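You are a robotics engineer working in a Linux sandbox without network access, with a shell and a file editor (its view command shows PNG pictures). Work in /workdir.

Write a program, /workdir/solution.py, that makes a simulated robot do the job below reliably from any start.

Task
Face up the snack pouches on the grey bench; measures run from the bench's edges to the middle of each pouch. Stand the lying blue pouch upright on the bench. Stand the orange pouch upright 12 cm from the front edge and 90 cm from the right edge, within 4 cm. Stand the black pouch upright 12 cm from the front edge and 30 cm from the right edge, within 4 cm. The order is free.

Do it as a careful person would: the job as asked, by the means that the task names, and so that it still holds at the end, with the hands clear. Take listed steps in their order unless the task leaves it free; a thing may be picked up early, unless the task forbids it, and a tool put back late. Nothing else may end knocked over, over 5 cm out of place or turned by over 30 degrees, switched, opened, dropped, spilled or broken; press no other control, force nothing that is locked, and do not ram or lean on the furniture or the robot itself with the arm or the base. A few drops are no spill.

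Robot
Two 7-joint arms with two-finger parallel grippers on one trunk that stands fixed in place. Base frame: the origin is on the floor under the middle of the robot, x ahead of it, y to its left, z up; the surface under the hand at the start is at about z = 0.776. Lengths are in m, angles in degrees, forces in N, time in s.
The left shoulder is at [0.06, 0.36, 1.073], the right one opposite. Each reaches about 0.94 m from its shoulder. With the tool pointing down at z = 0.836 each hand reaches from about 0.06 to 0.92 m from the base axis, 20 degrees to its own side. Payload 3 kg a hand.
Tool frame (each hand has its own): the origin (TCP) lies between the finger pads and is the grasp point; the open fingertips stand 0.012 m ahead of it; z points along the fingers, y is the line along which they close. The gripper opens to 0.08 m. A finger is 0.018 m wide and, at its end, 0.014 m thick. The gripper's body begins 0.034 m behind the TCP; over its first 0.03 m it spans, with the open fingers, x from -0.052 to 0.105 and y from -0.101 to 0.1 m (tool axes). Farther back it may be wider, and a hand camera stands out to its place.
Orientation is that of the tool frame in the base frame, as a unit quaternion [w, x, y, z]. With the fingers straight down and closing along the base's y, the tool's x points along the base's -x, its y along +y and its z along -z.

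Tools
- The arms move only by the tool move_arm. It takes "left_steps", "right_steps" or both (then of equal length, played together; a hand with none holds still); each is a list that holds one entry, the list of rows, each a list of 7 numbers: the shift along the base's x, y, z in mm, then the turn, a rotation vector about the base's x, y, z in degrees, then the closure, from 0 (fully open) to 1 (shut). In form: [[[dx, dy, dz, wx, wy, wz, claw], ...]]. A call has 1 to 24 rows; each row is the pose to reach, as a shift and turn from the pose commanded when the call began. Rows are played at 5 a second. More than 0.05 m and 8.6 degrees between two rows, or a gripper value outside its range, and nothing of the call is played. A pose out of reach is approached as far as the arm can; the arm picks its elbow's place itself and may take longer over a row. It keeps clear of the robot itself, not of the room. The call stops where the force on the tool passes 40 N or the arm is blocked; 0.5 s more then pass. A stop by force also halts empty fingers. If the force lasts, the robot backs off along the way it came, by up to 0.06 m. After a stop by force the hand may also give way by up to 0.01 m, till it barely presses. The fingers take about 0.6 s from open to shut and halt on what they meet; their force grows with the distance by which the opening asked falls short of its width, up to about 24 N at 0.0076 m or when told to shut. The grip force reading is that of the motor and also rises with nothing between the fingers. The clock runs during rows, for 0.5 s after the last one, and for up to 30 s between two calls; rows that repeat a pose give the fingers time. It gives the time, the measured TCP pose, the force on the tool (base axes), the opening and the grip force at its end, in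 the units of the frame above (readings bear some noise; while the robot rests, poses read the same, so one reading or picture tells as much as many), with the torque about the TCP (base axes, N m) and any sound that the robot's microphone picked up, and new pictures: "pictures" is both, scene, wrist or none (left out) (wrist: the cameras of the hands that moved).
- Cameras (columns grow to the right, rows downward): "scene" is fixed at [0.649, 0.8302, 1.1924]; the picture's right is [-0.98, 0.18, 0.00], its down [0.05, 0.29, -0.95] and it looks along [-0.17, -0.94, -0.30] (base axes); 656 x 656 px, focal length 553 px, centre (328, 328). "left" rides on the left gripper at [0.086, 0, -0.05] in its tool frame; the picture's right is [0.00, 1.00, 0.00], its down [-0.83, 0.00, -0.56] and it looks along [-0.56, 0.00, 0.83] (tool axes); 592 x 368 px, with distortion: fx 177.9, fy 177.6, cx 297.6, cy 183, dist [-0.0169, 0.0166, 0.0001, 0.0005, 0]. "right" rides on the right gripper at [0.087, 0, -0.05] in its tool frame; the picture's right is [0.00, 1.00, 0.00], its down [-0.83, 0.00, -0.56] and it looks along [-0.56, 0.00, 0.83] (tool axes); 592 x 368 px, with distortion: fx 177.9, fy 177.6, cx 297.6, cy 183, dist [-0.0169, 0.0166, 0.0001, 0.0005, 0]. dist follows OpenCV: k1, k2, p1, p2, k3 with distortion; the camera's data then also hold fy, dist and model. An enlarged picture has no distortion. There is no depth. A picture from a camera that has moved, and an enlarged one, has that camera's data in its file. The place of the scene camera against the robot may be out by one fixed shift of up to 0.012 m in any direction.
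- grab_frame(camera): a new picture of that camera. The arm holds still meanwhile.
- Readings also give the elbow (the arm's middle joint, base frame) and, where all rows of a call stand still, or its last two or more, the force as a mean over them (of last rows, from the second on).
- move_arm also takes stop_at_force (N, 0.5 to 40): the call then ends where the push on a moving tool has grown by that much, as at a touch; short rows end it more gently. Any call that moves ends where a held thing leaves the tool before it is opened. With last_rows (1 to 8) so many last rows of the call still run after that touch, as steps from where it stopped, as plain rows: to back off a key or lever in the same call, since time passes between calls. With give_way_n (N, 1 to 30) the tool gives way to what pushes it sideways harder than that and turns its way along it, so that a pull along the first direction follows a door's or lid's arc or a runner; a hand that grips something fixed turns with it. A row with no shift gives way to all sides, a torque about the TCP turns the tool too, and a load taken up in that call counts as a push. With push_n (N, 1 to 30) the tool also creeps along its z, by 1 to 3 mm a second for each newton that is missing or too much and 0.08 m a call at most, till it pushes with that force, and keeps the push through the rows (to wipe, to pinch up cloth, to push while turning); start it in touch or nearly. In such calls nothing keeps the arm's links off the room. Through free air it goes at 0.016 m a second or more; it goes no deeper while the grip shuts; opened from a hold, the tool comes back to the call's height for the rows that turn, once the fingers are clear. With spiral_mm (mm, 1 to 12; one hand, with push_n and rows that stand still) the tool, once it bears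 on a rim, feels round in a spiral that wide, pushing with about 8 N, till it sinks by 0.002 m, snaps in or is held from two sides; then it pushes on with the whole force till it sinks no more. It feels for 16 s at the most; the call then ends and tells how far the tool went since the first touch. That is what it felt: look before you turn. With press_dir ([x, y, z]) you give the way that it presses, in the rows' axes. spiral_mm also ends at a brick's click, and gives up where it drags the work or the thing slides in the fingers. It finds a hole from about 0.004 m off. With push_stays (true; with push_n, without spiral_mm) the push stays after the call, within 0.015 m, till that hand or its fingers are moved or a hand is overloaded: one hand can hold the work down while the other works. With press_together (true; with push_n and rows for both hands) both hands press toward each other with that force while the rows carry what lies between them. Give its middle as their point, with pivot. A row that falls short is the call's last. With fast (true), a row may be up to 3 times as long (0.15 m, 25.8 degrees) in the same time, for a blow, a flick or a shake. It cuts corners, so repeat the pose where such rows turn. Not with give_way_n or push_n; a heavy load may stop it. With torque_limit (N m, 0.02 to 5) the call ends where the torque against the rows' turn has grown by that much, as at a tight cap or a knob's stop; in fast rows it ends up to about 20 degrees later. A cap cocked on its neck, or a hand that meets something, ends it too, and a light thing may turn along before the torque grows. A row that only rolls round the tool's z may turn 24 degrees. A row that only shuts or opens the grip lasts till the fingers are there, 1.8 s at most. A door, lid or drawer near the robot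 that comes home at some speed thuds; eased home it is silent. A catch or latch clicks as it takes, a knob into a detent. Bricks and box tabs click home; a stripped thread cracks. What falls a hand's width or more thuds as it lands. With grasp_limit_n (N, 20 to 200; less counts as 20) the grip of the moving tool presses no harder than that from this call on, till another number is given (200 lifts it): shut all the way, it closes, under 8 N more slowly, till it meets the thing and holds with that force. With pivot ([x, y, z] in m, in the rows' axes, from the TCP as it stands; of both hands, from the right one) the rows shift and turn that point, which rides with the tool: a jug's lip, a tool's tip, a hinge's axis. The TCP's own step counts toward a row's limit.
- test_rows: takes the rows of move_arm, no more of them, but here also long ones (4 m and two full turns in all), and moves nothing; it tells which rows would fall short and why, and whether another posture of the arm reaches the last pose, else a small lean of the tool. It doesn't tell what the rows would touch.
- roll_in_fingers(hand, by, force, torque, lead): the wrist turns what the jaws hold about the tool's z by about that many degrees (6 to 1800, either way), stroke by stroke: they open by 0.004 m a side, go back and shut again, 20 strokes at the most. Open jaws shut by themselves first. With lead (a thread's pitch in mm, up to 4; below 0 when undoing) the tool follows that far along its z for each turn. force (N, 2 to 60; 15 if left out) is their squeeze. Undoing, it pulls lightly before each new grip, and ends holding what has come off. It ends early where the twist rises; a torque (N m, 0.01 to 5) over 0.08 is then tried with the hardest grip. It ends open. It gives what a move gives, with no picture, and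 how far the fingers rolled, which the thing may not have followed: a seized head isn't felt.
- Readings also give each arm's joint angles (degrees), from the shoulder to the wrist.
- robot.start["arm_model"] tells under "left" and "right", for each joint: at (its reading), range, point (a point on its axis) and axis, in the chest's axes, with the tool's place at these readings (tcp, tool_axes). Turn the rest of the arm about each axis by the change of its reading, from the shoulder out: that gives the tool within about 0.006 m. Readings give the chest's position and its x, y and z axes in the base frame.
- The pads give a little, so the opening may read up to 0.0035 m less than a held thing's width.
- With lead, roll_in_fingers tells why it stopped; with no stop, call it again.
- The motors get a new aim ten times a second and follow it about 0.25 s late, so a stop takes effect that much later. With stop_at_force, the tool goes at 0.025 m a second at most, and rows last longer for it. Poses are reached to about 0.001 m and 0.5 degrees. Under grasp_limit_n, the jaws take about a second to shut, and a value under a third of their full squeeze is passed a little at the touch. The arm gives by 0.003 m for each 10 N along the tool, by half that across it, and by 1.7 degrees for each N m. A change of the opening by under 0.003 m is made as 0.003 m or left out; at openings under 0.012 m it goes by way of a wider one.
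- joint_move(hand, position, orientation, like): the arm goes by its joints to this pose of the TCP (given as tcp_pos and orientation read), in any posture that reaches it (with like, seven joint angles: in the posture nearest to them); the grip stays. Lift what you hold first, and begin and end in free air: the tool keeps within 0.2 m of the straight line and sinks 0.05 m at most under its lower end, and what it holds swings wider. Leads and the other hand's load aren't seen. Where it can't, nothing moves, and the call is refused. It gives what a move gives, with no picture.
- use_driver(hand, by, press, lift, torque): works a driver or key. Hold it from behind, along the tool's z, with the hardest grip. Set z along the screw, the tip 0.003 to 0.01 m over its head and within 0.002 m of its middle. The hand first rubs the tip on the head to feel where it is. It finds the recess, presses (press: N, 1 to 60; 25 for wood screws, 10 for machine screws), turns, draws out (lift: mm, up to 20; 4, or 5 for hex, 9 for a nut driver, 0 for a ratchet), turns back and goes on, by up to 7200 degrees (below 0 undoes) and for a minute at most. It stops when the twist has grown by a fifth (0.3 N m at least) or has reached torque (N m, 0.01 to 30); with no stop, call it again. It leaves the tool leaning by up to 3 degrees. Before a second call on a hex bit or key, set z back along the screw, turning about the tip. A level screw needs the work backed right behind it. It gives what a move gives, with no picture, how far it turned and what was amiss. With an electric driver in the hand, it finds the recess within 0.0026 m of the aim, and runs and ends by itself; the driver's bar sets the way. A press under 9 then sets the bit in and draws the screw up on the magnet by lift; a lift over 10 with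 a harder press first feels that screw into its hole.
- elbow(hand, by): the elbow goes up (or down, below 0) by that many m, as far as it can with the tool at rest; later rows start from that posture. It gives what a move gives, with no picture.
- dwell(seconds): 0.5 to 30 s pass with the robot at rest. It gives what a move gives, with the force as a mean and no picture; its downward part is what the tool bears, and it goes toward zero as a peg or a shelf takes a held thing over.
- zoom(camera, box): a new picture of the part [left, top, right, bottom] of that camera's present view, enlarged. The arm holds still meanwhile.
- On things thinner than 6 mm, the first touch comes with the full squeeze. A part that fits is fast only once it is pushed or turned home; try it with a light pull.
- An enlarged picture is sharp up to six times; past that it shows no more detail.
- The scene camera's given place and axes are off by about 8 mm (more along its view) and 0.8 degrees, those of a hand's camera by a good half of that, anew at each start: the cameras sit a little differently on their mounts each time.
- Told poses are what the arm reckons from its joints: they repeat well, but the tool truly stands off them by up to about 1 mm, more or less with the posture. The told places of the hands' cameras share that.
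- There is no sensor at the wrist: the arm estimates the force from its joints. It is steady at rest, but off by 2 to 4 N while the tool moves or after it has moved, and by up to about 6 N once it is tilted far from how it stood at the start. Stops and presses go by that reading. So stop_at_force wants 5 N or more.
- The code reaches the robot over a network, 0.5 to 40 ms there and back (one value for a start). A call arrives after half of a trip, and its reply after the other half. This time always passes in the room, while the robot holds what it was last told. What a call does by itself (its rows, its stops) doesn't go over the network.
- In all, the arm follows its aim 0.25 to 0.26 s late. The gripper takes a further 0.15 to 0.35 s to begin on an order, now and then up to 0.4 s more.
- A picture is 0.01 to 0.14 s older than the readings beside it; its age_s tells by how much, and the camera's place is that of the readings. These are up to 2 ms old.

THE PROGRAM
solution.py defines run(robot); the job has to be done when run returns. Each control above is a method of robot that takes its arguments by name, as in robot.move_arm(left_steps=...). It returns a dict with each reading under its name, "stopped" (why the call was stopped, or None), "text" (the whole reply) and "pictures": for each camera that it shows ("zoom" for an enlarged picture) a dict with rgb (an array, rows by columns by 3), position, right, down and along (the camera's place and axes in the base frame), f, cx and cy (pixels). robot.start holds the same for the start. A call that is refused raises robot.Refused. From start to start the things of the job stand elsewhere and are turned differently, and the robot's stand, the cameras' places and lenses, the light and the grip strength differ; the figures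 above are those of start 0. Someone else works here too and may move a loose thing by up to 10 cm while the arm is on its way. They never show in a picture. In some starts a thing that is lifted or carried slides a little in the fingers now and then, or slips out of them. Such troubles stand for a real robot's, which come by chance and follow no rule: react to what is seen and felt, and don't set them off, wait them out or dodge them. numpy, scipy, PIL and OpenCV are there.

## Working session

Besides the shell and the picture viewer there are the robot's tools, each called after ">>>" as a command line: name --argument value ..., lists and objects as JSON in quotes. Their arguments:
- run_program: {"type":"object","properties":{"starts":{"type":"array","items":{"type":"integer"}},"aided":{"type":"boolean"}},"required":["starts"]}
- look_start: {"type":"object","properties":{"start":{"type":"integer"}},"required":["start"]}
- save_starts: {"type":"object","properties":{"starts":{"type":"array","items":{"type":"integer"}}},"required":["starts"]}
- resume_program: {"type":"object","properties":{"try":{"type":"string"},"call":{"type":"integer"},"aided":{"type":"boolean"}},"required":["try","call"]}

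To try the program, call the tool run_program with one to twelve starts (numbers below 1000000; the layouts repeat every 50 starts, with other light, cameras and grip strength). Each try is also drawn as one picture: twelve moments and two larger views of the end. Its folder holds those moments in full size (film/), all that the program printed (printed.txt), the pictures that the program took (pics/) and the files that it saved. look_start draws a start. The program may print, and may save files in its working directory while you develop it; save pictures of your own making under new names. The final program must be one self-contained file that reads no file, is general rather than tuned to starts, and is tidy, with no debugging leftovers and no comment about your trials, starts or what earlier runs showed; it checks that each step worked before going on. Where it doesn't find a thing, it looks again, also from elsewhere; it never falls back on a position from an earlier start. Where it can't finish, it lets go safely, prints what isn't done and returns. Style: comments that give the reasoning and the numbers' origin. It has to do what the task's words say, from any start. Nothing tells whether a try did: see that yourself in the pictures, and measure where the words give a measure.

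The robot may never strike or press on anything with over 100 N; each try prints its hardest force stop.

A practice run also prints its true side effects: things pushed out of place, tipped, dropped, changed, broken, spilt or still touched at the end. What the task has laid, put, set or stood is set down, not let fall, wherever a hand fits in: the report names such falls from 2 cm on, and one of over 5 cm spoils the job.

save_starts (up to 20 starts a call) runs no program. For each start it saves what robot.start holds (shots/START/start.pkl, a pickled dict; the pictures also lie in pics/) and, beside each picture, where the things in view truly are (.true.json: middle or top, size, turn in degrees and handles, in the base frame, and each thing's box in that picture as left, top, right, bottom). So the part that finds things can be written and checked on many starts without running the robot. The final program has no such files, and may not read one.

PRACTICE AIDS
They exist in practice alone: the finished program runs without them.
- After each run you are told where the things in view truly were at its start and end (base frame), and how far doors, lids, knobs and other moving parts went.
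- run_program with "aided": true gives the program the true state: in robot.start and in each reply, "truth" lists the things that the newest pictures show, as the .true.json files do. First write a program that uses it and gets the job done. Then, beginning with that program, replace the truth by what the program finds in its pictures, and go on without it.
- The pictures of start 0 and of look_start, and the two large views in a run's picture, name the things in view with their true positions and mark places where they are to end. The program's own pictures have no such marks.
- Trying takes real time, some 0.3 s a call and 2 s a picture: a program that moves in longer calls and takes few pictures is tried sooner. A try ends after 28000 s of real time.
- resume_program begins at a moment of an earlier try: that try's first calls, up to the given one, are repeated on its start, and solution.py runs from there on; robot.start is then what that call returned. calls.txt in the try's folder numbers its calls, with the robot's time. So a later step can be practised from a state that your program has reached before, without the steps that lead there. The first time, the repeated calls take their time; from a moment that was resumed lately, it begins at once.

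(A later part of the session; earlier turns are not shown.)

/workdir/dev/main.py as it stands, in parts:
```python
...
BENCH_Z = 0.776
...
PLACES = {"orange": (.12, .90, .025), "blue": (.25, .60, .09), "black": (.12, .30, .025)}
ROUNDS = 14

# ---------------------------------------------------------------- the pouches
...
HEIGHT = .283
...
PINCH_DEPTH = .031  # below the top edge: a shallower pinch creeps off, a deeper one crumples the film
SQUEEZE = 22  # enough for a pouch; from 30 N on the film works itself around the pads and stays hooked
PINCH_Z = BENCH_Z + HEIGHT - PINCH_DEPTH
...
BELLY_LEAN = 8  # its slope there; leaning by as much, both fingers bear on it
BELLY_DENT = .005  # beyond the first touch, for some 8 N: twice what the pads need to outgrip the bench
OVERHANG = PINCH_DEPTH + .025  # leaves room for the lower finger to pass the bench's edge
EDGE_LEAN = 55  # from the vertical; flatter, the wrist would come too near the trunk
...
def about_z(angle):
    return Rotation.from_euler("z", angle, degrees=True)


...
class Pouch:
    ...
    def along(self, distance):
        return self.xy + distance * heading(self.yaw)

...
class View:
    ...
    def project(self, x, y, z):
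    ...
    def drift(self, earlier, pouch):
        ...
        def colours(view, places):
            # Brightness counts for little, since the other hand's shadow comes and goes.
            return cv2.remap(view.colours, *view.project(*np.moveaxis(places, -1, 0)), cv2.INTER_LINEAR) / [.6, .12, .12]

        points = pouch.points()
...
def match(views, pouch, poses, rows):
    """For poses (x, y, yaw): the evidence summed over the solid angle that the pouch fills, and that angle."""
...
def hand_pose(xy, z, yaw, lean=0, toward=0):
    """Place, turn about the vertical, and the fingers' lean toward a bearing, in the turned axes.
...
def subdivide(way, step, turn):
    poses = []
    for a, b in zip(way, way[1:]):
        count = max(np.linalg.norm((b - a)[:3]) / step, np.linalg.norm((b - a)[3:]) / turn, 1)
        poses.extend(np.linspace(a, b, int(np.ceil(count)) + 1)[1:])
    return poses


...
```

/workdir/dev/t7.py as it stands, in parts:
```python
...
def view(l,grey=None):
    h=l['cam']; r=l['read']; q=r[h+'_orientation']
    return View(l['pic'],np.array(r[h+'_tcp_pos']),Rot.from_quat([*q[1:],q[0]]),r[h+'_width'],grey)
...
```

```bash
cd /workdir; sed -n 271,560p dev/main.py
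```

```text
    for _ in range(6):
        scores, filled = match(views, pouch, pose + moves, rows)
        best = scores.argmax()
        pose = pose + moves[best]
        if best == 0:
            break
    return replace(pouch, xy=pose[:2], yaw=wrap(pose[2]), score=scores[best], fit=scores[best] / (filled[best] + .004))


def best_of(pouches):
    return max(pouches, key=lambda pouch: pouch.score)


def refine(views, pouch):
    pouch = climb(views, pouch, .012, 16)
    bends = (-.024, -.012, 0, .012, .024) if pouch.state == STANDING else (0,)
    pouch = best_of(climb(views, replace(pouch, bend=bend), .006, 24) for bend in bends)
    return climb(views, pouch, .002, 36)


def find(views, colour, low, high, states=(STANDING, FACE_DOWN, FACE_UP), least_fit=GOOD_FIT):
    """The pouch of that colour between the corners low and high, or None."""
    grid = np.array(list(itertools.product(np.arange(low[0], high[0], .035), np.arange(low[1], high[1], .035),
                                           range(0, 360, 30))))
    candidates = []
    for state in states:
        pouch = Pouch(colour, state, low, 0)
        scores, filled = np.hstack([match(views, pouch, part, 8) for part in np.array_split(grid, len(grid) // 500 + 1)])
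        scores += .6 * filled  # on so coarse a grid even the right pose half misses the pouch
        for _ in range(5):
            pose = grid[scores.argmax()]
            candidates.append(climb(views, replace(pouch, xy=pose[:2], yaw=pose[2]), .012, 16))
            scores[(np.hypot(*(grid - pose)[:, :2].T) < .06) & (abs(wrap(grid[:, 2] - pose[2])) < 45)] = -np.inf
    best = best_of(refine(views, pouch) for pouch in sorted(candidates, key=lambda pouch: -pouch.score)[:2])
    return best if best.fit > least_fit and np.all((low < best.xy) & (best.xy < high)) else None


# ---------------------------------------------------------------- moving

DOWN = Rotation.from_quat([0, 1, 0, 0])
# The underside of the hand's body and camera in the tool frame, and the same outline further up.
HAND = np.array([(x, y, z) for z in (-.034, -.09, -.15) for x, y in (
    (-.052, 0), (-.03, -.1), (-.03, .1), (.03, -.1), (.03, .1), (0, -.05), (0, .05),
    (.07, -.04), (.07, .04), (.115, -.03), (.115, .03))])


def hand_pose(xy, z, yaw, lean=0, toward=0):
    """Place, turn about the vertical, and the fingers' lean toward a bearing, in the turned axes.

    At yaw 0 the fingers close along y. Poses of this form can be blended without losing count of
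    which way round the wrist is wound.
    """
    ahead, aside = lean * heading(toward - yaw)
    return np.array([*xy, z, yaw, aside, -ahead])


def orientation(pose):
    return about_z(pose[3]) * Rotation.from_rotvec([pose[4], pose[5], 0], degrees=True) * DOWN


def at_height(pose, z):
    return np.array([*pose[:2], z, *pose[3:]])


def subdivide(way, step, turn):
    poses = []
    for a, b in zip(way, way[1:]):
        count = max(np.linalg.norm((b - a)[:3]) / step, np.linalg.norm((b - a)[3:]) / turn, 1)
        poses.extend(np.linspace(a, b, int(np.ceil(count)) + 1)[1:])
    return poses


class Arm:
    def __init__(self, robot, side):
        self.robot, self.side = robot, side
        self.sign = 1 if side == "left" else -1
        self.closure = 0.
        self.first_view = None
        self.load = None  # the pouch last pinched, until it is let go; its yaw counts from the hand's
        self.holds = False  # empty fingers read as much force as full ones, so the robot's word tells
        # The wrist is wound and unwound here: above the pouches and short of the rack beside them.
        self.gate = (.50, .25 * self.sign), 1.22
        self.note(robot.start)

    def note(self, reply):
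        w, x, y, z = reply[f"{self.side}_orientation"]
        self.turn = Rotation.from_quat([x, y, z, w])
        self.position = np.array(reply[f"{self.side}_tcp_pos"])
        self.upward_force = reply[f"{self.side}_ft_force"][2]
        self.opening = reply[f"{self.side}_width"]
        self.squeeze = reply[f"{self.side}_grip_force"]

    @property
    def pose(self):
        upright = self.turn * DOWN.inv()
        _, _, z, w = upright.as_quat()
        yaw = wrap(np.degrees(2 * np.arctan2(z, w)) + 45 * self.sign) - 45 * self.sign
        return np.array([*self.position, yaw, *(about_z(-yaw) * upright).as_rotvec(degrees=True)[:2]])

    def yaws(self, pouch):
        """Pairs of yaws within the wrist's range: closing along the pouch's bearing now, and once it points at the robot."""
        for half_turns, full_turns in itertools.product(range(-3, 3), (-1, 0, 1)):
            first = pouch.yaw + 90 + 180 * half_turns
            last = first + wrap(180 - pouch.yaw) + 360 * full_turns
            if all(-110 < -self.sign * yaw < 205 for yaw in (first, last)):
                yield first, last

    def rows(self, poses):
        return {f"{self.side}_steps": [[
            [*map(float, (pose[:3] - self.position) * 1000),
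             *map(float, (orientation(pose) * self.turn.inv()).as_rotvec(degrees=True)), self.closure]
            for pose in poses]]}

    def reaches(self, way):
        poses = subdivide([self.pose, *way], 1., 75)
        return "fall short" not in self.robot.test_rows(**self.rows(poses))["text"]

    def play(self, poses, **options):
        """Plays the poses, 24 to a call; gives the reason if the hand did not get to the end."""
        for i in range(0, len(poses), 24):
            part = poses[i:i + 24]
            reply = self.robot.move_arm(**self.rows(part), **options)
            self.note(reply)
            if reply["stopped"]:
                self.holds &= "left the tool" not in reply["stopped"]
                return reply["stopped"]
            if (np.linalg.norm(self.position - part[-1][:3]) > .01
                    or (self.turn * orientation(part[-1]).inv()).magnitude() > np.radians(3)):
                return f"the {self.side} hand fell short"
        return None

    def follow(self, poses):
        if trouble := self.play(poses):
            raise Setback(trouble)

    def move(self, *way, step=.04):
        self.follow(subdivide([self.pose, *way], step, 7.5))

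    def glide(self, pose):
        """Starts and ends softly, so that a hanging pouch doesn't swing."""
        start = self.pose
        count = int(max(np.linalg.norm((pose - start)[:3]) / .014, np.linalg.norm((pose - start)[3:]) / 5, 3)) + 1
        share = np.linspace(0, 1, count + 1)[1:, None]
        self.follow(start + (pose - start) * share ** 2 * (3 - 2 * share))

    def touch(self, pose, force):
        """Goes slowly toward the pose; tells whether something stopped the hand on the way."""
        return bool(self.play(subdivide([self.pose, pose], .02, 7.5), stop_at_force=force))

    def grip(self, closure):
        self.closure, self.holds = float(closure), closure == 1
        self.play([self.pose], grasp_limit_n=SQUEEZE)

    def pinch(self, colour, facing):
        """Shuts on a seal. The film yields slowly, so the full force may take some seconds to come."""
        self.load = Pouch(colour, STANDING, np.zeros(2), facing - self.pose[3])
        for _ in range(3):
            self.grip(1)
            if self.squeeze > 12 and self.opening < .004:
                return
        raise Setback("the fingers did not shut on the seal")

    def look(self):
        view = View(self.robot.grab_frame(camera=self.side)["pictures"][self.side], self)
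        self.first_view = self.first_view or view
        return view

    def withdraw(self, lookout):
        """Backs off along the fingers, rises over the pouches and goes to the lookout."""
        x, shift, z, lean = lookout
        target = hand_pose((x, .24 * self.sign + shift), z, 0, lean)
        # At the end of its reach the arm can't rise straight up; then it slants toward the gate.
        for slant in (0, .3, .6):
            if np.linalg.norm(self.position - target[:3]) < .005:
                return
            way = [self.pose]
            if self.position[2] < self.gate[1]:
                gate = hand_pose(*self.gate, self.pose[3])
                back = self.pose - [*self.turn.apply([0, 0, .04]), 0, 0, 0]
                above = at_height(back, max(back[2], HOVER_Z + .02))
                way += [back + slant * (gate - back) / 4, above + slant * (gate - above), gate]
            self.play(subdivide([*way, target], .04, 7.5))


# ---------------------------------------------------------------- the work


@dataclass
class Plan:
    arm: Arm
    pouch: Pouch
    way: list  # the hand's poses, in their order
    room: float  # the least gap to the other pouches
    cost: float


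class Job:
    def __init__(self, robot):
        self.arms = [Arm(robot, "left"), Arm(robot, "right")]
        self.corner = None  # the bench's front right one
        self.views = {}
        self.pouches = {}

    def place(self, colour):
        return self.corner + PLACES[colour][:2]

    def done(self, colour):
        pouch = self.pouches.get(colour)
        return (pouch is not None and pouch.state == STANDING
                and np.linalg.norm(pouch.xy - self.place(colour)) < PLACES[colour][2])

    def look_from(self, lookout):
        for arm in self.arms:
            arm.withdraw(lookout)
        self.views = {arm: arm.look() for arm in self.arms}
        return list(self.views.values())

    def find_corner(self):
        for lookout in (STEEP, *OBLIQUE):
            left, right = self.look_from(lookout)
            # Each camera measures the front edge below itself; the mean halves their mounting errors.
            fronts = left.edge(0, (.2, .65), (-.1, .5)), right.edge(0, (.2, .65), (-.42, .1))
            fronts = [x for x in fronts if x is not None]
            if fronts and np.ptp(fronts) < .03:
                front = np.mean(fronts)
                side = right.edge(1, (-.85, -.25), (front + .01, front + .3))
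                if side is not None:
                    return np.array([front, side])
        return None

    def survey(self):
        """Finds the pouches with both cameras, from other places too if need be."""
        self.pouches = {}
        for lookout in (OBLIQUE[0], STEEP, *OBLIQUE[1:]):
            views = self.look_from(lookout)
            for colour in PLACES:
                # The arms' part of the bench; it leaves out the like pouches in the rack.
                if colour not in self.pouches and (pouch := find(views, colour, self.corner, self.corner + (.56, 1.2))):
                    self.pouches[colour] = pouch
            if len(self.pouches) == len(PLACES):
                return

    def rate(self, arm, pouch, way, places, effort):
        """The plan for this way of the hand and these places of the pouch; gaps under 4 cm add to its cost."""
        hand = np.vstack([orientation(pose).apply(HAND) + pose[:3] for pose in subdivide(way, .03, 20)])
        to_rack = hand[:, 1].min() - self.corner[1] + .02  # it begins 2 cm beyond the right edge
        others = [other.points() for other in self.pouches.values() if other.colour != pouch.colour]
        room = np.inf
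        if others:
            points = np.vstack([hand, *(place.points() for place in places)])
            room = cKDTree(np.vstack(others)).query(points, distance_upper_bound=.05)[0].min()
        return Plan(arm, pouch, way, room, effort + 150 * max(.04 - min(room, to_rack), 0))

    @staticmethod
    def sweep(pouch, way):
        """The places that a pouch takes as it follows the hand along that way."""
        offset = np.array([*(pouch.xy - way[0][:2]), 0])
        return [replace(pouch, xy=pose[:2] + about_z(pose[3] - way[0][3]).apply(offset)[:2], yaw=pouch.yaw + pose[3] - way[0][3])
                for pose in subdivide(way, .03, 20)]

    def carry_plans(self, pouch):
        goal = self.place(pouch.colour)
        routes = (([], 0), ([(goal[0], pouch.xy[1])], .5), ([(pouch.xy[0], goal[1])], .5))
        # Leaning the hand away from the robot extends its reach.
        for arm, lean, (bends, detour) in itertools.product(self.arms, (0, 8, 16, 24), routes):
            for first, last in arm.yaws(pouch):
                pinch = hand_pose(pouch.along(.6 * pouch.bend), PINCH_Z, first, lean)
                # The lean across the seal only bends the film and is taken out again. The lean along
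                # it is kept, or else the pouch would hang askew. The turn waits for the goal, where
                # the bench is known to be clear.
                carry = [np.array([*xy, CARRY_Z, yaw, 0, pinch[5]])
                         for xy, yaw in [*((bend, first) for bend in bends), (goal, first), (goal, last)]]
                way = [at_height(pinch, HOVER_Z), pinch, at_height(pinch, CARRY_Z), *carry]
                effort = abs(last - first) / 180 + lean / 8 + detour - 5 * arm.sign * (pouch.xy[1] + goal[1])
                yield self.rate(arm, pouch, way, self.sweep(pouch, way[2:]), effort)

    @staticmethod
    def over_belly(pouch, z, yaw):
        return hand_pose(pouch.along(-BELLY), z, yaw, BELLY_LEAN, pouch.yaw + 180)

    @staticmethod
    def over_near_end(pouch, z, yaw):
        return hand_pose(pouch.along(-.06 * heading(pouch.yaw)[0]), z, yaw, BELLY_LEAN, pouch.yaw + 180)

    @staticmethod
    def swing(pouch, yaw):
        """The hand's way from before an overhanging seal, under it, and up in an arc about the pouch's foot.

        The foot stays on the bench: should the seal slip, the pouch only falls back to where it lay.
        The last pose lets the pouch hang free, which brings its foot straight under the seal. The
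```

```bash
cd /workdir; sed -n 561,900p dev/main.py
```

```text
        hand keeps 10 degrees of lean there, for 5 cm more reach.
        """
        radius, inward = HEIGHT - PINCH_DEPTH, pouch.yaw + 180
        # The seal droops to the bench's level, and the slanting fingers would kink it there. So the
        # lower finger first scoops it up until it slopes like the pads; curving, it draws back 1 cm.
        way = [hand_pose(pouch.along(radius - HEIGHT / 2 + out), BENCH_Z + up, yaw, EDGE_LEAN, inward)
               for out, up in ((.045, .012), (0, .012), (-.012, SCOOP))]
        for angle in (*range(15, 81, 5), 84, 87, 89, 90):  # ending softly, so that the pouch doesn't rock
            cos, sin = heading(angle)
            offset = HALF_THICKNESS[0] * min(angle / 45, 1)  # the seal comes to stand over the middle of the foot
            way.append(hand_pose(pouch.along(radius * cos - offset * sin - HEIGHT / 2),
                                 BENCH_Z + .005 + radius * sin + offset * cos, yaw, min(EDGE_LEAN, 100 - angle), inward))
        return [*way, at_height(way[-1], CARRY_Z)]

    def slide_plans(self, pouch):
        for arm, aside in itertools.product(self.arms, np.arange(-.3, .31, .03)):
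            lane = self.place("blue")[1] + aside
            if arm.sign * lane > .12:  # nearer to its shoulder, the arm can't fold enough to get before the edge
                continue
            slid = replace(pouch, xy=np.array([self.corner[0] - OVERHANG + HEIGHT / 2, lane]), yaw=180)
            stood = replace(slid, state=STANDING, xy=slid.along(-HEIGHT / 2))
            for first, last in arm.yaws(pouch):
                slide = [self.over_belly(pouch, BELLY_Z, first), self.over_belly(slid, BELLY_Z, last)]
                way = [self.over_near_end(pouch, HOVER_Z + .05, first), *slide, *self.swing(slid, last)[::7]]
                # With its camera on the arm's own side, the wrist is in the middle of its range.
                effort = (abs(last - first) / 90 + 5 * abs(aside) + 2 * (last * arm.sign > 0)
                          - 5 * arm.sign * (pouch.xy[1] - .22))
                yield self.rate(arm, pouch, way, [*self.sweep(pouch, slide), stood], effort)

    def best_plan(self, pouch):
        plans = self.carry_plans(pouch) if pouch.state == STANDING else self.slide_plans(pouch)
        # Better to leave a pouch as it is than to knock another one over for it.
        for plan in sorted((plan for plan in plans if plan.room > .006), key=lambda plan: plan.cost)[:40]:
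            if plan.arm.reaches([hand_pose(*plan.arm.gate, plan.way[0][3]), *plan.way]):
                return plan
        return None

    def next_plan(self):
        """The first pouch that can be moved with room to spare, else the one with the most room."""
        plans = []
        for colour in PLACES:
            if colour in self.pouches and not self.done(colour) and (plan := self.best_plan(self.pouches[colour])):
                if plan.room > .02:
                    return plan
                plans.append(plan)
        return max(plans, key=lambda plan: plan.room, default=None)

    def idle(self, arm):
        return next(other for other in self.arms if other is not arm)

    def confirm(self, arm, pouch):
        """Makes sure, with the idle hand's camera, that a standing pouch is still where it was at the survey."""
        idle = self.idle(arm)
        if idle.look().drift(self.views[idle], pouch) > .012:
            raise Setback(f"the {pouch.colour} pouch has been moved")

    @staticmethod
    def set_down(arm):
        """Lowers the pouch until the bench bears it. The force's error stays the same over like steps."""
        pose, forces = arm.pose, []
        for z in np.arange(pose[2] - .005, PINCH_Z - .008, -.005):
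            arm.move(at_height(pose, z))
            forces.append(arm.upward_force)
            if min(forces[-2:]) - min(forces) > WEIGHT_STEP:
                break

    def let_go(self, arm):
        """Opens and rises off the seal. Should the film stay hooked on a pad, the pouch rises too."""
        pose = arm.pose
        pouch, arm.load = replace(arm.load, xy=pose[:2], yaw=arm.load.yaw + pose[3]), None
        # A finger may take the seal along as it opens; by 3 cm it doesn't tip the pouch.
        arm.grip(.8)
        arm.grip(.25)
        idle = self.idle(arm)
        before = idle.look()
        seen = refine([before], pouch)
        outward = np.array([*heading(pouch.yaw), 0, 0, 0, 0])
        outward *= np.copysign(1, (seen.along(seen.bend) - pose[:2]) @ outward[:2])
        for pull in (.025, -.06, .035, -.08, 0):
            arm.move(at_height(arm.pose, max(pose[2] + .045, HOVER_Z)), step=.01)
            if idle.look().drift(before, pouch) < .02:  # a free pouch rocks by up to 1.5 cm, a hooked one moves by 3
                return
            # With the film slack, drawing the finger out of it, one way or the other, undoes the hook.
            slack = at_height(pose, PINCH_Z - .004)
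            arm.move(at_height(arm.pose, slack[2]), slack + pull * outward, step=.01)
            before = idle.look()
        raise Hooked(f"the {pouch.colour} pouch stands, but stays hooked on the {arm.side} hand")

    def carry(self, plan):
        arm, (hover, pinch, *way) = plan.arm, plan.way
        arm.closure = 0.
        arm.move(hand_pose(*arm.gate, hover[3]), hover + [-.04, 0, .03, 0, 0, 0], hover)
        self.confirm(arm, plan.pouch)
        if arm.touch(pinch, 8):
            raise Setback("the hand met something above the pouch")
        self.confirm(arm, plan.pouch)
        arm.pinch(plan.pouch.colour, plan.pouch.yaw)
        unloaded = arm.upward_force
        arm.glide(way[0])
        if unloaded - arm.upward_force < WEIGHT_STEP / 2:
            raise Setback("the pouch did not come up with the hand")
        for pose in way[1:]:
            arm.glide(pose)
        self.set_down(arm)
        self.let_go(arm)

    def find_lying(self, arm, pouch, least_fit):
        low = np.maximum(pouch.xy - .12, self.corner)
        found = find([arm.look()], pouch.colour, low, pouch.xy + .13, [pouch.state], least_fit)
        if found is None or abs(wrap(found.yaw - pouch.yaw)) > 60:
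            raise Setback(f"the {pouch.colour} pouch is not where it lay")
        return found

    def slide_to_edge(self, plan):
        """Presses the lying pouch's belly with the open fingers and slides it until its seal overhangs."""
        arm, pouch = plan.arm, plan.pouch
        yaw, end = plan.way[0][3], plan.way[2]
        slid = replace(pouch, xy=end[:2] - (BELLY, 0), yaw=180)
        above, dent = BELLY_Z + .07, BELLY_DENT
        arm.closure = .3
        arm.move(hand_pose(*arm.gate, yaw), plan.way[0])
        for _ in range(7):
            # From close above the pouch's near end its overhang shows true.
            arm.move(at_height(arm.pose, max(arm.position[2], above)), self.over_near_end(pouch, above, yaw))
            seen = self.find_lying(arm, pouch, GOOD_FIT)
            yaw, pouch = yaw + wrap(seen.yaw - pouch.yaw), seen
            error = pouch.along(HEIGHT / 2) - slid.along(HEIGHT / 2)
            if -.02 < error[0] < .007 and abs(error[1]) < .04 and abs(end[3] - yaw) < 12:
                return pouch, yaw
            belly = self.over_belly(pouch, BELLY_Z, yaw)
            if not arm.reaches([at_height(belly, above), belly]):
                raise Setback(f"the {pouch.colour} pouch lies beyond the {arm.side} hand's reach")
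            arm.move(at_height(belly, above), at_height(belly, BELLY_Z + .025))
            touched = arm.touch(at_height(belly, BELLY_Z - .015), 6)
            # Had the pouch been moved meanwhile, the stroke could push it off the bench. So near, the fit is rough.
            seen = self.find_lying(arm, pouch, GOOD_FIT / 2)
            if not touched or np.linalg.norm(seen.xy - pouch.xy) > .035:
                yaw, pouch = yaw + wrap(seen.yaw - pouch.yaw), seen
                continue
            z = arm.position[2] - dent
            arm.move(at_height(belly, z))
            # The film shears by some 5 mm before the pouch follows.
            shear = .005 * (end - belly)[:2] / (np.linalg.norm((end - belly)[:2]) + 1e-6)
            arm.move(at_height(end, z) + [*shear, 0, 0, 0, 0], step=.01)
            yaw, pouch, dent = end[3], slid, min(dent + .001, BELLY_DENT + .003)
        raise Setback(f"the {pouch.colour} pouch would not slide to the edge")

    def stand_up(self, plan):
        arm = plan.arm
        pouch, yaw = self.slide_to_edge(plan)
        before, under, pinch, *arc, hang = self.swing(pouch, yaw)
        arm.move(at_height(before, BELLY_Z + .07), before)
        if arm.touch(under, 10):
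            raise Setback("the hand met something at the bench's edge")
        # Up first: the lower finger has to pass the bench's edge.
        arm.move(at_height(under, under[2] + .025), pinch, step=.01)
        try:
            arm.pinch(pouch.colour, pouch.yaw + (180 if pouch.state == FACE_UP else 0))
            arm.move(*arc)
        except Setback:
            if arm.holds:
                arm.move(*(pose for pose in reversed(arc) if pose[2] < arm.position[2]), pinch)
            arm.load = None
            arm.grip(.3)
            raise
        arm.glide(hang)
        self.set_down(arm)
        self.let_go(arm)

    def recover(self, arm):
        """Sets down what the hand may still hold, and opens it."""
        try:
            if arm.holds:
                self.set_down(arm)
            if arm.load:
                self.let_go(arm)
        except Setback as setback:
            print(f"While letting go: {setback}")
        arm.load = None
        arm.grip(min(arm.closure, .25))

    def work(self):
        self.corner = self.find_corner()
        if self.corner is None:
            print("The bench's edges were not found.")
            return
        self.survey()
        for _ in range(ROUNDS):
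            plan = self.next_plan()
            if plan is None:
                return
            try:
                (self.carry if plan.pouch.state == STANDING else self.stand_up)(plan)
            except Setback as setback:
                print(f"Looking again: {setback}")
                self.recover(plan.arm)
            self.survey()

    def report(self):
        for colour in PLACES:
            pouch = self.pouches.get(colour)
            if pouch is None:
                print(f"Not done: the {colour} pouch was not found.")
            else:
                front, side = 100 * (pouch.xy - self.corner)
                print(f"{'Done' if self.done(colour) else 'Not done'}: the {colour} pouch is {pouch.state}, "
                      f"{front:.1f} cm from the front edge and {side:.1f} cm from the right edge.")


def run(robot):
    job = Job(robot)
    try:
        try:
            job.work()
        except robot.Refused as refusal:
            print(f"The robot refused a call: {refusal}")
            for arm in job.arms:
                job.recover(arm)
                arm.withdraw(OBLIQUE[0])
    except Hooked as trouble:
        print(f"Stopped: {trouble}.")
    job.report()
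```

```bash
cd /workdir; cp dev/main.py dev/main_v4.py; awk 'length>120{print FILENAME": "FNR": "length}' dev/main.py; python3 -m pyflakes dev/main.py 2>&1 | head; grep -n "truth\|open(" dev/main.py; ls runs | tail -5
```

```text
dev/main.py: 214: 121
dev/main.py: 298: 121
dev/main.py: 371: 125
dev/main.py: 528: 129
dev/main.py: 572: 121
python3.13: No module named pyflakes
025_start57
025_start58
025_start59
025_start60
025_start61
```

```bash
cd /workdir; python3 - <<'E'
import re
p='dev/main.py'; s=open(p).read()
def sub(a,b):
    global s
    assert s.count(a)==1,(s.count(a),a)
    s=s.replace(a,b)
sub("ROUNDS = 14\n","ROUNDS = 14  # the job takes four moves at most; the rest are for setbacks\n")
sub("SQUEEZE = 22  # enough for a pouch; from 30 N on the film works itself around the pads and stays hooked",
    "SQUEEZE = 22  # five times a pouch's weight; the harder the pinch, the likelier the film hooks on a pad")
sub("BELLY_DENT = .005  # beyond the first touch, for some 8 N: twice what the pads need to outgrip the bench",
    "BELLY_DENT = .005  # beyond the first touch, for 8 to 11 N: twice what the pads need to outgrip the bench")
sub("""            return cv2.remap(view.colours, *view.project(*np.moveaxis(places, -1, 0)), cv2.INTER_LINEAR) / [.6, .12, .12]
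""","""            pixels = view.project(*np.moveaxis(places, -1, 0))
            return cv2.remap(view.colours, *pixels, cv2.INTER_LINEAR) / [.6, .12, .12]
""")
sub("""        scores, filled = np.hstack([match(views, pouch, part, 8) for part in np.array_split(grid, len(grid) // 500 + 1)])
""","""        parts = np.array_split(grid, len(grid) // 500 + 1)
        scores, filled = np.hstack([match(views, pouch, part, 8) for part in parts])
""")
sub('''"""Pairs of yaws within the wrist's range: closing along the pouch's bearing now, and once it points at the robot."""''',
    '''"""Pairs of yaws in the wrist's range: closing along the pouch's bearing now, and once turned to the robot."""''')
sub("""        return [replace(pouch, xy=pose[:2] + about_z(pose[3] - way[0][3]).apply(offset)[:2], yaw=pouch.yaw + pose[3] - way[0][3])
                for pose in subdivide(way, .03, 20)]
""","""        steps = [(pose[:2], pose[3] - way[0][3]) for pose in subdivide(way, .03, 20)]
        return [replace(pouch, xy=xy + about_z(turn).apply(offset)[:2], yaw=pouch.yaw + turn) for xy, turn in steps]
""")
sub("""            way.append(hand_pose(pouch.along(radius * cos - offset * sin - HEIGHT / 2),
                                 BENCH_Z + .005 + radius * sin + offset * cos, yaw, min(EDGE_LEAN, 100 - angle), inward))
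""","""            xy, z = pouch.along(radius * cos - offset * sin - HEIGHT / 2), BENCH_Z + .005 + radius * sin + offset * cos
            way.append(hand_pose(xy, z, yaw, min(EDGE_LEAN, 100 - angle), inward))
""")
open(p,'w').write(s)
E
awk 'length>120{print FILENAME": "FNR": "length}' dev/main.py; python3 -c "import ast;ast.parse(open('/workdir/dev/main.py').read())"; diff dev/main_v4.py dev/main.py; cp dev/main.py solution.py
```

```text
28c28
< ROUNDS = 14
---
> ROUNDS = 14  # the job takes four moves at most; the rest are for setbacks
62c62
< SQUEEZE = 22  # enough for a pouch; from 30 N on the film works itself around the pads and stays hooked
---
> SQUEEZE = 22  # five times a pouch's weight; the harder the pinch, the likelier the film hooks on a pad
69c69
< BELLY_DENT = .005  # beyond the first touch, for some 8 N: twice what the pads need to outgrip the bench
---
> BELLY_DENT = .005  # beyond the first touch, for 8 to 11 N: twice what the pads need to outgrip the bench
214c214,215
<             return cv2.remap(view.colours, *view.project(*np.moveaxis(places, -1, 0)), cv2.INTER_LINEAR) / [.6, .12, .12]
---
>             pixels = view.project(*np.moveaxis(places, -1, 0))
>             return cv2.remap(view.colours, *pixels, cv2.INTER_LINEAR) / [.6, .12, .12]
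298c299,300
<         scores, filled = np.hstack([match(views, pouch, part, 8) for part in np.array_split(grid, len(grid) // 500 + 1)])
---
>         parts = np.array_split(grid, len(grid) // 500 + 1)
>         scores, filled = np.hstack([match(views, pouch, part, 8) for part in parts])
371c373
<         """Pairs of yaws within the wrist's range: closing along the pouch's bearing now, and once it points at the robot."""
---
>         """Pairs of yaws in the wrist's range: closing along the pouch's bearing now, and once turned to the robot."""
528,529c530,531
<         return [replace(pouch, xy=pose[:2] + about_z(pose[3] - way[0][3]).apply(offset)[:2], yaw=pouch.yaw + pose[3] - way[0][3])
<                 for pose in subdivide(way, .03, 20)]
---
>         steps = [(pose[:2], pose[3] - way[0][3]) for pose in subdivide(way, .03, 20)]
>         return [replace(pouch, xy=xy + about_z(turn).apply(offset)[:2], yaw=pouch.yaw + turn) for xy, turn in steps]
571,572c573,574
<             way.append(hand_pose(pouch.along(radius * cos - offset * sin - HEIGHT / 2),
<                                  BENCH_Z + .005 + radius * sin + offset * cos, yaw, min(EDGE_LEAN, 100 - angle), inward))
---
>             xy, z = pouch.along(radius * cos - offset * sin - HEIGHT / 2), BENCH_Z + .005 + radius * sin + offset * cos
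>             way.append(hand_pose(xy, z, yaw, min(EDGE_LEAN, 100 - angle), inward))
```

>>> run_program --starts '[62,63,64,65,66,67,68,69,70,71,72,73]' --aided false

```text
start 62: the program ran to its end; ended at 158 s after 94 calls; force stops 0; side effects: none; picture: runs/026_start62/film.png
truly, at the start (base frame, m): aloo sev pouch middle [0.549, 0.08, 0.814], turned -90.0 degrees; ratlami sev pouch middle [0.682, 0.306, 0.917], turned 88.0 degrees; pudina mix pouch middle [0.72, -0.399, 0.917], turned 100.0 degrees; lid middle [0.675, 0.565, 0.835], turned -88.0 degrees; food box middle [0.675, 0.565, 0.806], turned -88.0 degrees
truly, at the end (base frame, m): aloo sev pouch middle [0.601, 0.105, 0.916]; filling bench top [0.75, 0.36, 0.776], turned -90.0 degrees; ratlami sev pouch middle [0.466, 0.413, 0.917]; pudina mix pouch middle [0.461, -0.188, 0.917]
truly, parts that move: scanner clear key slides from 0 (shut) to 3 (open) mm: -0 at the start, -0 to -0 on the way, -0 at the end; print key slides from 0 (shut) to 3 (open) mm: -0 at the start, -0 to -0 on the way, -0 at the end
Done: the orange pouch is standing, 12.3 cm from the front edge and 90.0 cm from the right edge.
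Done: the blue pouch is standing, 25.5 cm from the front edge and 59.5 cm from the right edge.
Done: the black pouch is standing, 11.3 cm from the front edge and 30.3 cm from the right edge.

start 63: the program ran to its end; ended at 158 s after 97 calls; force stops 0; side effects: none; picture: runs/026_start63/film.png
truly, at the start (base frame, m): aloo sev pouch middle [0.599, 0.03, 0.814], turned -90.0 degrees; ratlami sev pouch middle [0.742, 0.29, 0.917], turned -130.0 degrees; pudina mix pouch middle [0.763, -0.235, 0.917], turned 155.0 degrees; lid middle [0.725, 0.515, 0.835], turned -88.0 degrees; food box middle [0.725, 0.515, 0.806], turned -88.0 degrees; vanilla round pack middle [0.52, 0.6, 0.798], turned -90.0 degrees
truly, at the end (base frame, m): aloo sev pouch middle [0.617, 0.057, 0.916]; filling bench top [0.8, 0.31, 0.776], turned -90.0 degrees; ratlami sev pouch middle [0.513, 0.361, 0.917]; pudina mix pouch middle [0.507, -0.226, 0.917]
truly, parts that move: scanner clear key slides from 0 (shut) to 3 (open) mm: -0 at the start, -0 to -0 on the way, -0 at the end; print key slides from 0 (shut) to 3 (open) mm: -0 at the start, -0 to -0 on the way, -0 at the end
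Done: the orange pouch is standing, 11.5 cm from the front edge and 88.9 cm from the right edge.
Done: the blue pouch is standing, 22.0 cm from the front edge and 58.7 cm from the right edge.
Done: the black pouch is standing, 11.5 cm from the front edge and 30.5 cm from the right edge.

start 64: the program ran to its end; ended at 153 s after 91 calls; force stops 0; side effects: none; picture: runs/026_start64/film.png
truly, at the start (base frame, m): aloo sev pouch middle [0.599, -0.02, 0.814], turned -90.0 degrees; filling bench top [0.8, 0.26, 0.776], turned -90.0 degrees; ratlami sev pouch middle [0.672, 0.233, 0.917], turned -175.0 degrees; pudina mix pouch middle [0.788, -0.298, 0.917], turned 36.0 degrees; lid middle [0.725, 0.465, 0.835], turned -88.0 degrees; food box middle [0.725, 0.465, 0.806], turned -88.0 degrees
truly, at the end (base frame, m): aloo sev pouch middle [0.647, 0.002, 0.916]; filling bench top [0.8, 0.26, 0.776], turned -90.0 degrees; ratlami sev pouch middle [0.516, 0.307, 0.917]; pudina mix pouch middle [0.514, -0.294, 0.917]
truly, parts that move: print key slides from 0 (shut) to 3 (open) mm: -0 at the start, -0 to -0 on the way, -0 at the end
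Done: the orange pouch is standing, 12.3 cm from the front edge and 89.6 cm from the right edge.
Done: the blue pouch is standing, 25.1 cm from the front edge and 58.9 cm from the right edge.
Done: the black pouch is standing, 11.9 cm from the front edge and 29.4 cm from the right edge.

start 65: the program ran to its end; ended at 225 s after 134 calls; force stops 0; side effects: none; picture: runs/026_start65/film.png
truly, at the start (base frame, m): aloo sev pouch middle [0.599, 0.03, 0.814], turned -90.0 degrees; ratlami sev pouch middle [0.779, 0.302, 0.917], turned -158.0 degrees; pudina mix pouch middle [0.765, -0.23, 0.917], turned 86.0 degrees; lid middle [0.725, 0.515, 0.835], turned -88.0 degrees; vanilla round pack middle [0.52, 0.6, 0.798], turned -90.0 degrees
truly, at the end (base frame, m): aloo sev pouch middle [0.645, 0.067, 0.916]; filling bench top [0.8, 0.31, 0.776], turned -90.0 degrees; ratlami sev pouch middle [0.516, 0.37, 0.917]; pudina mix pouch middle [0.512, -0.231, 0.917]
truly, parts that move: print key slides from 0 (shut) to 3 (open) mm: -0 at the start, -0 to -0 on the way, -0 at the end
Done: the orange pouch is standing, 12.4 cm from the front edge and 90.0 cm from the right edge.
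Done: the blue pouch is standing, 25.1 cm from the front edge and 59.9 cm from the right edge.
Done: the black pouch is standing, 11.7 cm from the front edge and 30.3 cm from the right edge.

start 66: the program ran to its end; ended at 147 s after 90 calls; force stops 0; side effects: none; picture: runs/026_start66/film.png
truly, at the start (base frame, m): aloo sev pouch middle [0.649, 0.03, 0.814], turned -90.0 degrees; filling bench top [0.85, 0.31, 0.776], turned -90.0 degrees; ratlami sev pouch middle [0.795, 0.316, 0.917], turned 134.0 degrees; pudina mix pouch middle [0.812, -0.374, 0.917], turned 60.0 degrees; lid middle [0.775, 0.515, 0.835], turned -88.0 degrees; food box middle [0.775, 0.515, 0.806], turned -88.0 degrees
truly, at the end (base frame, m): aloo sev pouch middle [0.694, 0.064, 0.916]; filling bench top [0.85, 0.31, 0.776], turned -90.0 degrees; ratlami sev pouch middle [0.563, 0.363, 0.917]; pudina mix pouch middle [0.559, -0.223, 0.917]
truly, parts that move: print key slides from 0 (shut) to 3 (open) mm: -0 at the start, -0 to -0 on the way, -0 at the end; label printer switch slides from 0 (shut) to 12 (open) mm: 12 at the start, 12 to 12 on the way, 12 at the end; label printer lid turns from 0 (shut) to 105 (open) degrees: -0 at the start, -0 to -0 on the way, -0 at the end
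Done: the orange pouch is standing, 11.8 cm from the front edge and 89.1 cm from the right edge.
Done: the blue pouch is standing, 24.9 cm from the front edge and 59.5 cm from the right edge.
Done: the black pouch is standing, 11.8 cm from the front edge and 30.7 cm from the right edge.

start 67: the program ran to its end; ended at 138 s after 92 calls; force stops 0; side effects: none; picture: runs/026_start67/film.png
truly, at the start (base frame, m): aloo sev pouch middle [0.599, -0.02, 0.814], turned -90.0 degrees; filling bench top [0.8, 0.26, 0.776], turned -90.0 degrees; ratlami sev pouch middle [0.67, 0.255, 0.917], turned -16.0 degrees; pudina mix pouch middle [0.794, -0.427, 0.917], turned -41.0 degrees; lid middle [0.725, 0.465, 0.835], turned -88.0 degrees; food box middle [0.725, 0.465, 0.806], turned -88.0 degrees; vanilla round pack middle [0.52, 0.55, 0.798], turned -90.0 degrees; print key middle [0.86, 0.585, 0.866], slid to -0.0 (shut 0.0, open 0.003)
truly, at the end (base frame, m): aloo sev pouch middle [0.65, 0.005, 0.916]; filling bench top [0.8, 0.26, 0.776], turned -90.0 degrees; ratlami sev pouch middle [0.515, 0.319, 0.917]; pudina mix pouch middle [0.509, -0.281, 0.917]
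truly, parts that move: print key slides from 0 (shut) to 3 (open) mm: -0 at the start, -0 to -0 on the way, -0 at the end; scanner clear key slides from 0 (shut) to 3 (open) mm: -0 at the start, -0 to -0 on the way, -0 at the end
Done: the orange pouch is standing, 12.2 cm from the front edge and 90.6 cm from the right edge.
Done: the blue pouch is standing, 25.3 cm from the front edge and 59.1 cm from the right edge.
Done: the black pouch is standing, 11.3 cm from the front edge and 30.5 cm from the right edge.

start 68: the program ran to its end; ended at 149 s after 93 calls; force stops 0; side effects: none; picture: runs/026_start68/film.png
truly, at the start (base frame, m): aloo sev pouch middle [0.599, 0.03, 0.814], turned -90.0 degrees; filling bench top [0.8, 0.31, 0.776], turned -90.0 degrees; ratlami sev pouch middle [0.716, 0.3, 0.917], turned -146.0 degrees; pudina mix pouch middle [0.763, -0.401, 0.917], turned -57.0 degrees; lid middle [0.725, 0.515, 0.835], turned -88.0 degrees; food box middle [0.725, 0.515, 0.806], turned -88.0 degrees; vanilla round pack middle [0.52, 0.6, 0.798], turned -90.0 degrees
truly, at the end (base frame, m): aloo sev pouch middle [0.639, 0.062, 0.916]; filling bench top [0.8, 0.31, 0.776], turned -90.0 degrees; ratlami sev pouch middle [0.512, 0.358, 0.917]; pudina mix pouch middle [0.501, -0.211, 0.917]
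truly, parts that move: scanner clear key slides from 0 (shut) to 3 (open) mm: -0 at the start, -0 to -0 on the way, -0 at the end; print key slides from 0 (shut) to 3 (open) mm: -0 at the start, -0 to -0 on the way, -0 at the end
Done: the orange pouch is standing, 11.1 cm from the front edge and 87.7 cm from the right edge.
Done: the blue pouch is standing, 23.8 cm from the front edge and 58.9 cm from the right edge.
Done: the black pouch is standing, 11.1 cm from the front edge and 31.5 cm from the right edge.

start 69: the program ran to its end; ended at 151 s after 90 calls; force stops 0; side effects: none; picture: runs/026_start69/film.png
truly, at the start (base frame, m): aloo sev pouch middle [0.549, 0.03, 0.814], turned -90.0 degrees; filling bench top [0.75, 0.31, 0.776], turned -90.0 degrees; ratlami sev pouch middle [0.632, 0.31, 0.917], turned 34.0 degrees; pudina mix pouch middle [0.73, -0.242, 0.917], turned -177.0 degrees; lid middle [0.675, 0.515, 0.835], turned -88.0 degrees; food box middle [0.675, 0.515, 0.806], turned -88.0 degrees; vanilla round pack middle [0.47, 0.6, 0.798], turned -90.0 degrees
truly, at the end (base frame, m): aloo sev pouch middle [0.595, 0.069, 0.916]; filling bench top [0.75, 0.31, 0.776], turned -90.0 degrees; ratlami sev pouch middle [0.465, 0.367, 0.917]; pudina mix pouch middle [0.46, -0.237, 0.917]
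truly, parts that move: print key slides from 0 (shut) to 3 (open) mm: -0 at the start, -0 to -0 on the way, -0 at the end
Done: the orange pouch is standing, 11.7 cm from the front edge and 90.4 cm from the right edge.
Done: the blue pouch is standing, 24.7 cm from the front edge and 60.5 cm from the right edge.
Done: the black pouch is standing, 11.5 cm from the front edge and 29.9 cm from the right edge.

start 70: the program ran to its end; ended at 153 s after 91 calls; force stops 0; side effects: none; picture: runs/026_start70/film.png
truly, at the start (base frame, m): aloo sev pouch middle [0.549, 0.03, 0.814], turned -90.0 degrees; filling bench top [0.75, 0.31, 0.776], turned -90.0 degrees; ratlami sev pouch middle [0.678, 0.197, 0.917], turned 171.0 degrees; pudina mix pouch middle [0.744, -0.378, 0.917], turned -110.0 degrees
truly, at the end (base frame, m): aloo sev pouch middle [0.603, 0.065, 0.916]; filling bench top [0.75, 0.31, 0.776], turned -90.0 degrees; ratlami sev pouch middle [0.471, 0.358, 0.917]; pudina mix pouch middle [0.465, -0.24, 0.917]
Done: the orange pouch is standing, 12.1 cm from the front edge and 89.9 cm from the right edge.
Done: the blue pouch is standing, 25.3 cm from the front edge and 60.9 cm from the right edge.
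Done: the black pouch is standing, 12.1 cm from the front edge and 29.6 cm from the right edge.

start 71: the program ran to its end; ended at 154 s after 93 calls; force stops 0; side effects: none; picture: runs/026_start71/film.png
truly, at the start (base frame, m): aloo sev pouch middle [0.649, 0.08, 0.814], turned -90.0 degrees; ratlami sev pouch middle [0.768, 0.306, 0.917], turned 20.0 degrees; pudina mix pouch middle [0.816, -0.365, 0.917], turned -46.0 degrees
truly, at the end (base frame, m): aloo sev pouch middle [0.7, 0.106, 0.916]; filling bench top [0.85, 0.36, 0.776], turned -90.0 degrees; ratlami sev pouch middle [0.561, 0.398, 0.917]; pudina mix pouch middle [0.558, -0.187, 0.917]
truly, parts that move: scanner clear key slides from 0 (shut) to 3 (open) mm: -0 at the start, -0 to -0 on the way, -0 at the end; print key slides from 0 (shut) to 3 (open) mm: -0 at the start, -0 to -0 on the way, -0 at the end
Done: the orange pouch is standing, 10.7 cm from the front edge and 88.5 cm from the right edge.
Done: the blue pouch is standing, 25.7 cm from the front edge and 60.1 cm from the right edge.
Done: the black pouch is standing, 12.7 cm from the front edge and 30.1 cm from the right edge.

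start 72: the program ran to its end; ended at 158 s after 93 calls; force stops 0; side effects: none; picture: runs/026_start72/film.png
truly, at the start (base frame, m): aloo sev pouch middle [0.599, 0.08, 0.814], turned -90.0 degrees; filling bench top [0.8, 0.36, 0.776], turned -90.0 degrees; ratlami sev pouch middle [0.676, 0.255, 0.917], turned -12.0 degrees; pudina mix pouch middle [0.782, -0.169, 0.917], turned 70.0 degrees; lid middle [0.725, 0.565, 0.835], turned -88.0 degrees; vanilla round pack middle [0.52, 0.65, 0.798], turned -90.0 degrees; food box middle [0.725, 0.565, 0.806], turned -88.0 degrees
truly, at the end (base frame, m): aloo sev pouch middle [0.65, 0.11, 0.916]; filling bench top [0.8, 0.36, 0.776], turned -90.0 degrees; ratlami sev pouch middle [0.519, 0.423, 0.917]; pudina mix pouch middle [0.519, -0.181, 0.917]
Done: the orange pouch is standing, 12.4 cm from the front edge and 90.6 cm from the right edge.
Done: the blue pouch is standing, 25.7 cm from the front edge and 59.3 cm from the right edge.
Done: the black pouch is standing, 12.6 cm from the front edge and 30.3 cm from the right edge.

start 73: the program ran to its end; ended at 157 s after 91 calls; force stops 0; side effects: none; picture: runs/026_start73/film.png
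truly, at the start (base frame, m): aloo sev pouch middle [0.599, 0.03, 0.814], turned -90.0 degrees; filling bench top [0.8, 0.31, 0.776], turned -90.0 degrees; ratlami sev pouch middle [0.751, 0.215, 0.917], turned 168.0 degrees; pudina mix pouch middle [0.78, -0.401, 0.917], turned 70.0 degrees; lid middle [0.725, 0.515, 0.835], turned -88.0 degrees
truly, at the end (base frame, m): aloo sev pouch middle [0.663, 0.049, 0.916]; filling bench top [0.8, 0.31, 0.776], turned -90.0 degrees; ratlami sev pouch middle [0.518, 0.35, 0.917]; pudina mix pouch middle [0.519, -0.235, 0.917]
Done: the orange pouch is standing, 11.7 cm from the front edge and 88.7 cm from the right edge.
Done: the blue pouch is standing, 26.7 cm from the front edge and 58.5 cm from the right edge.
Done: the black pouch is standing, 12.8 cm from the front edge and 30.1 cm from the right edge.
```

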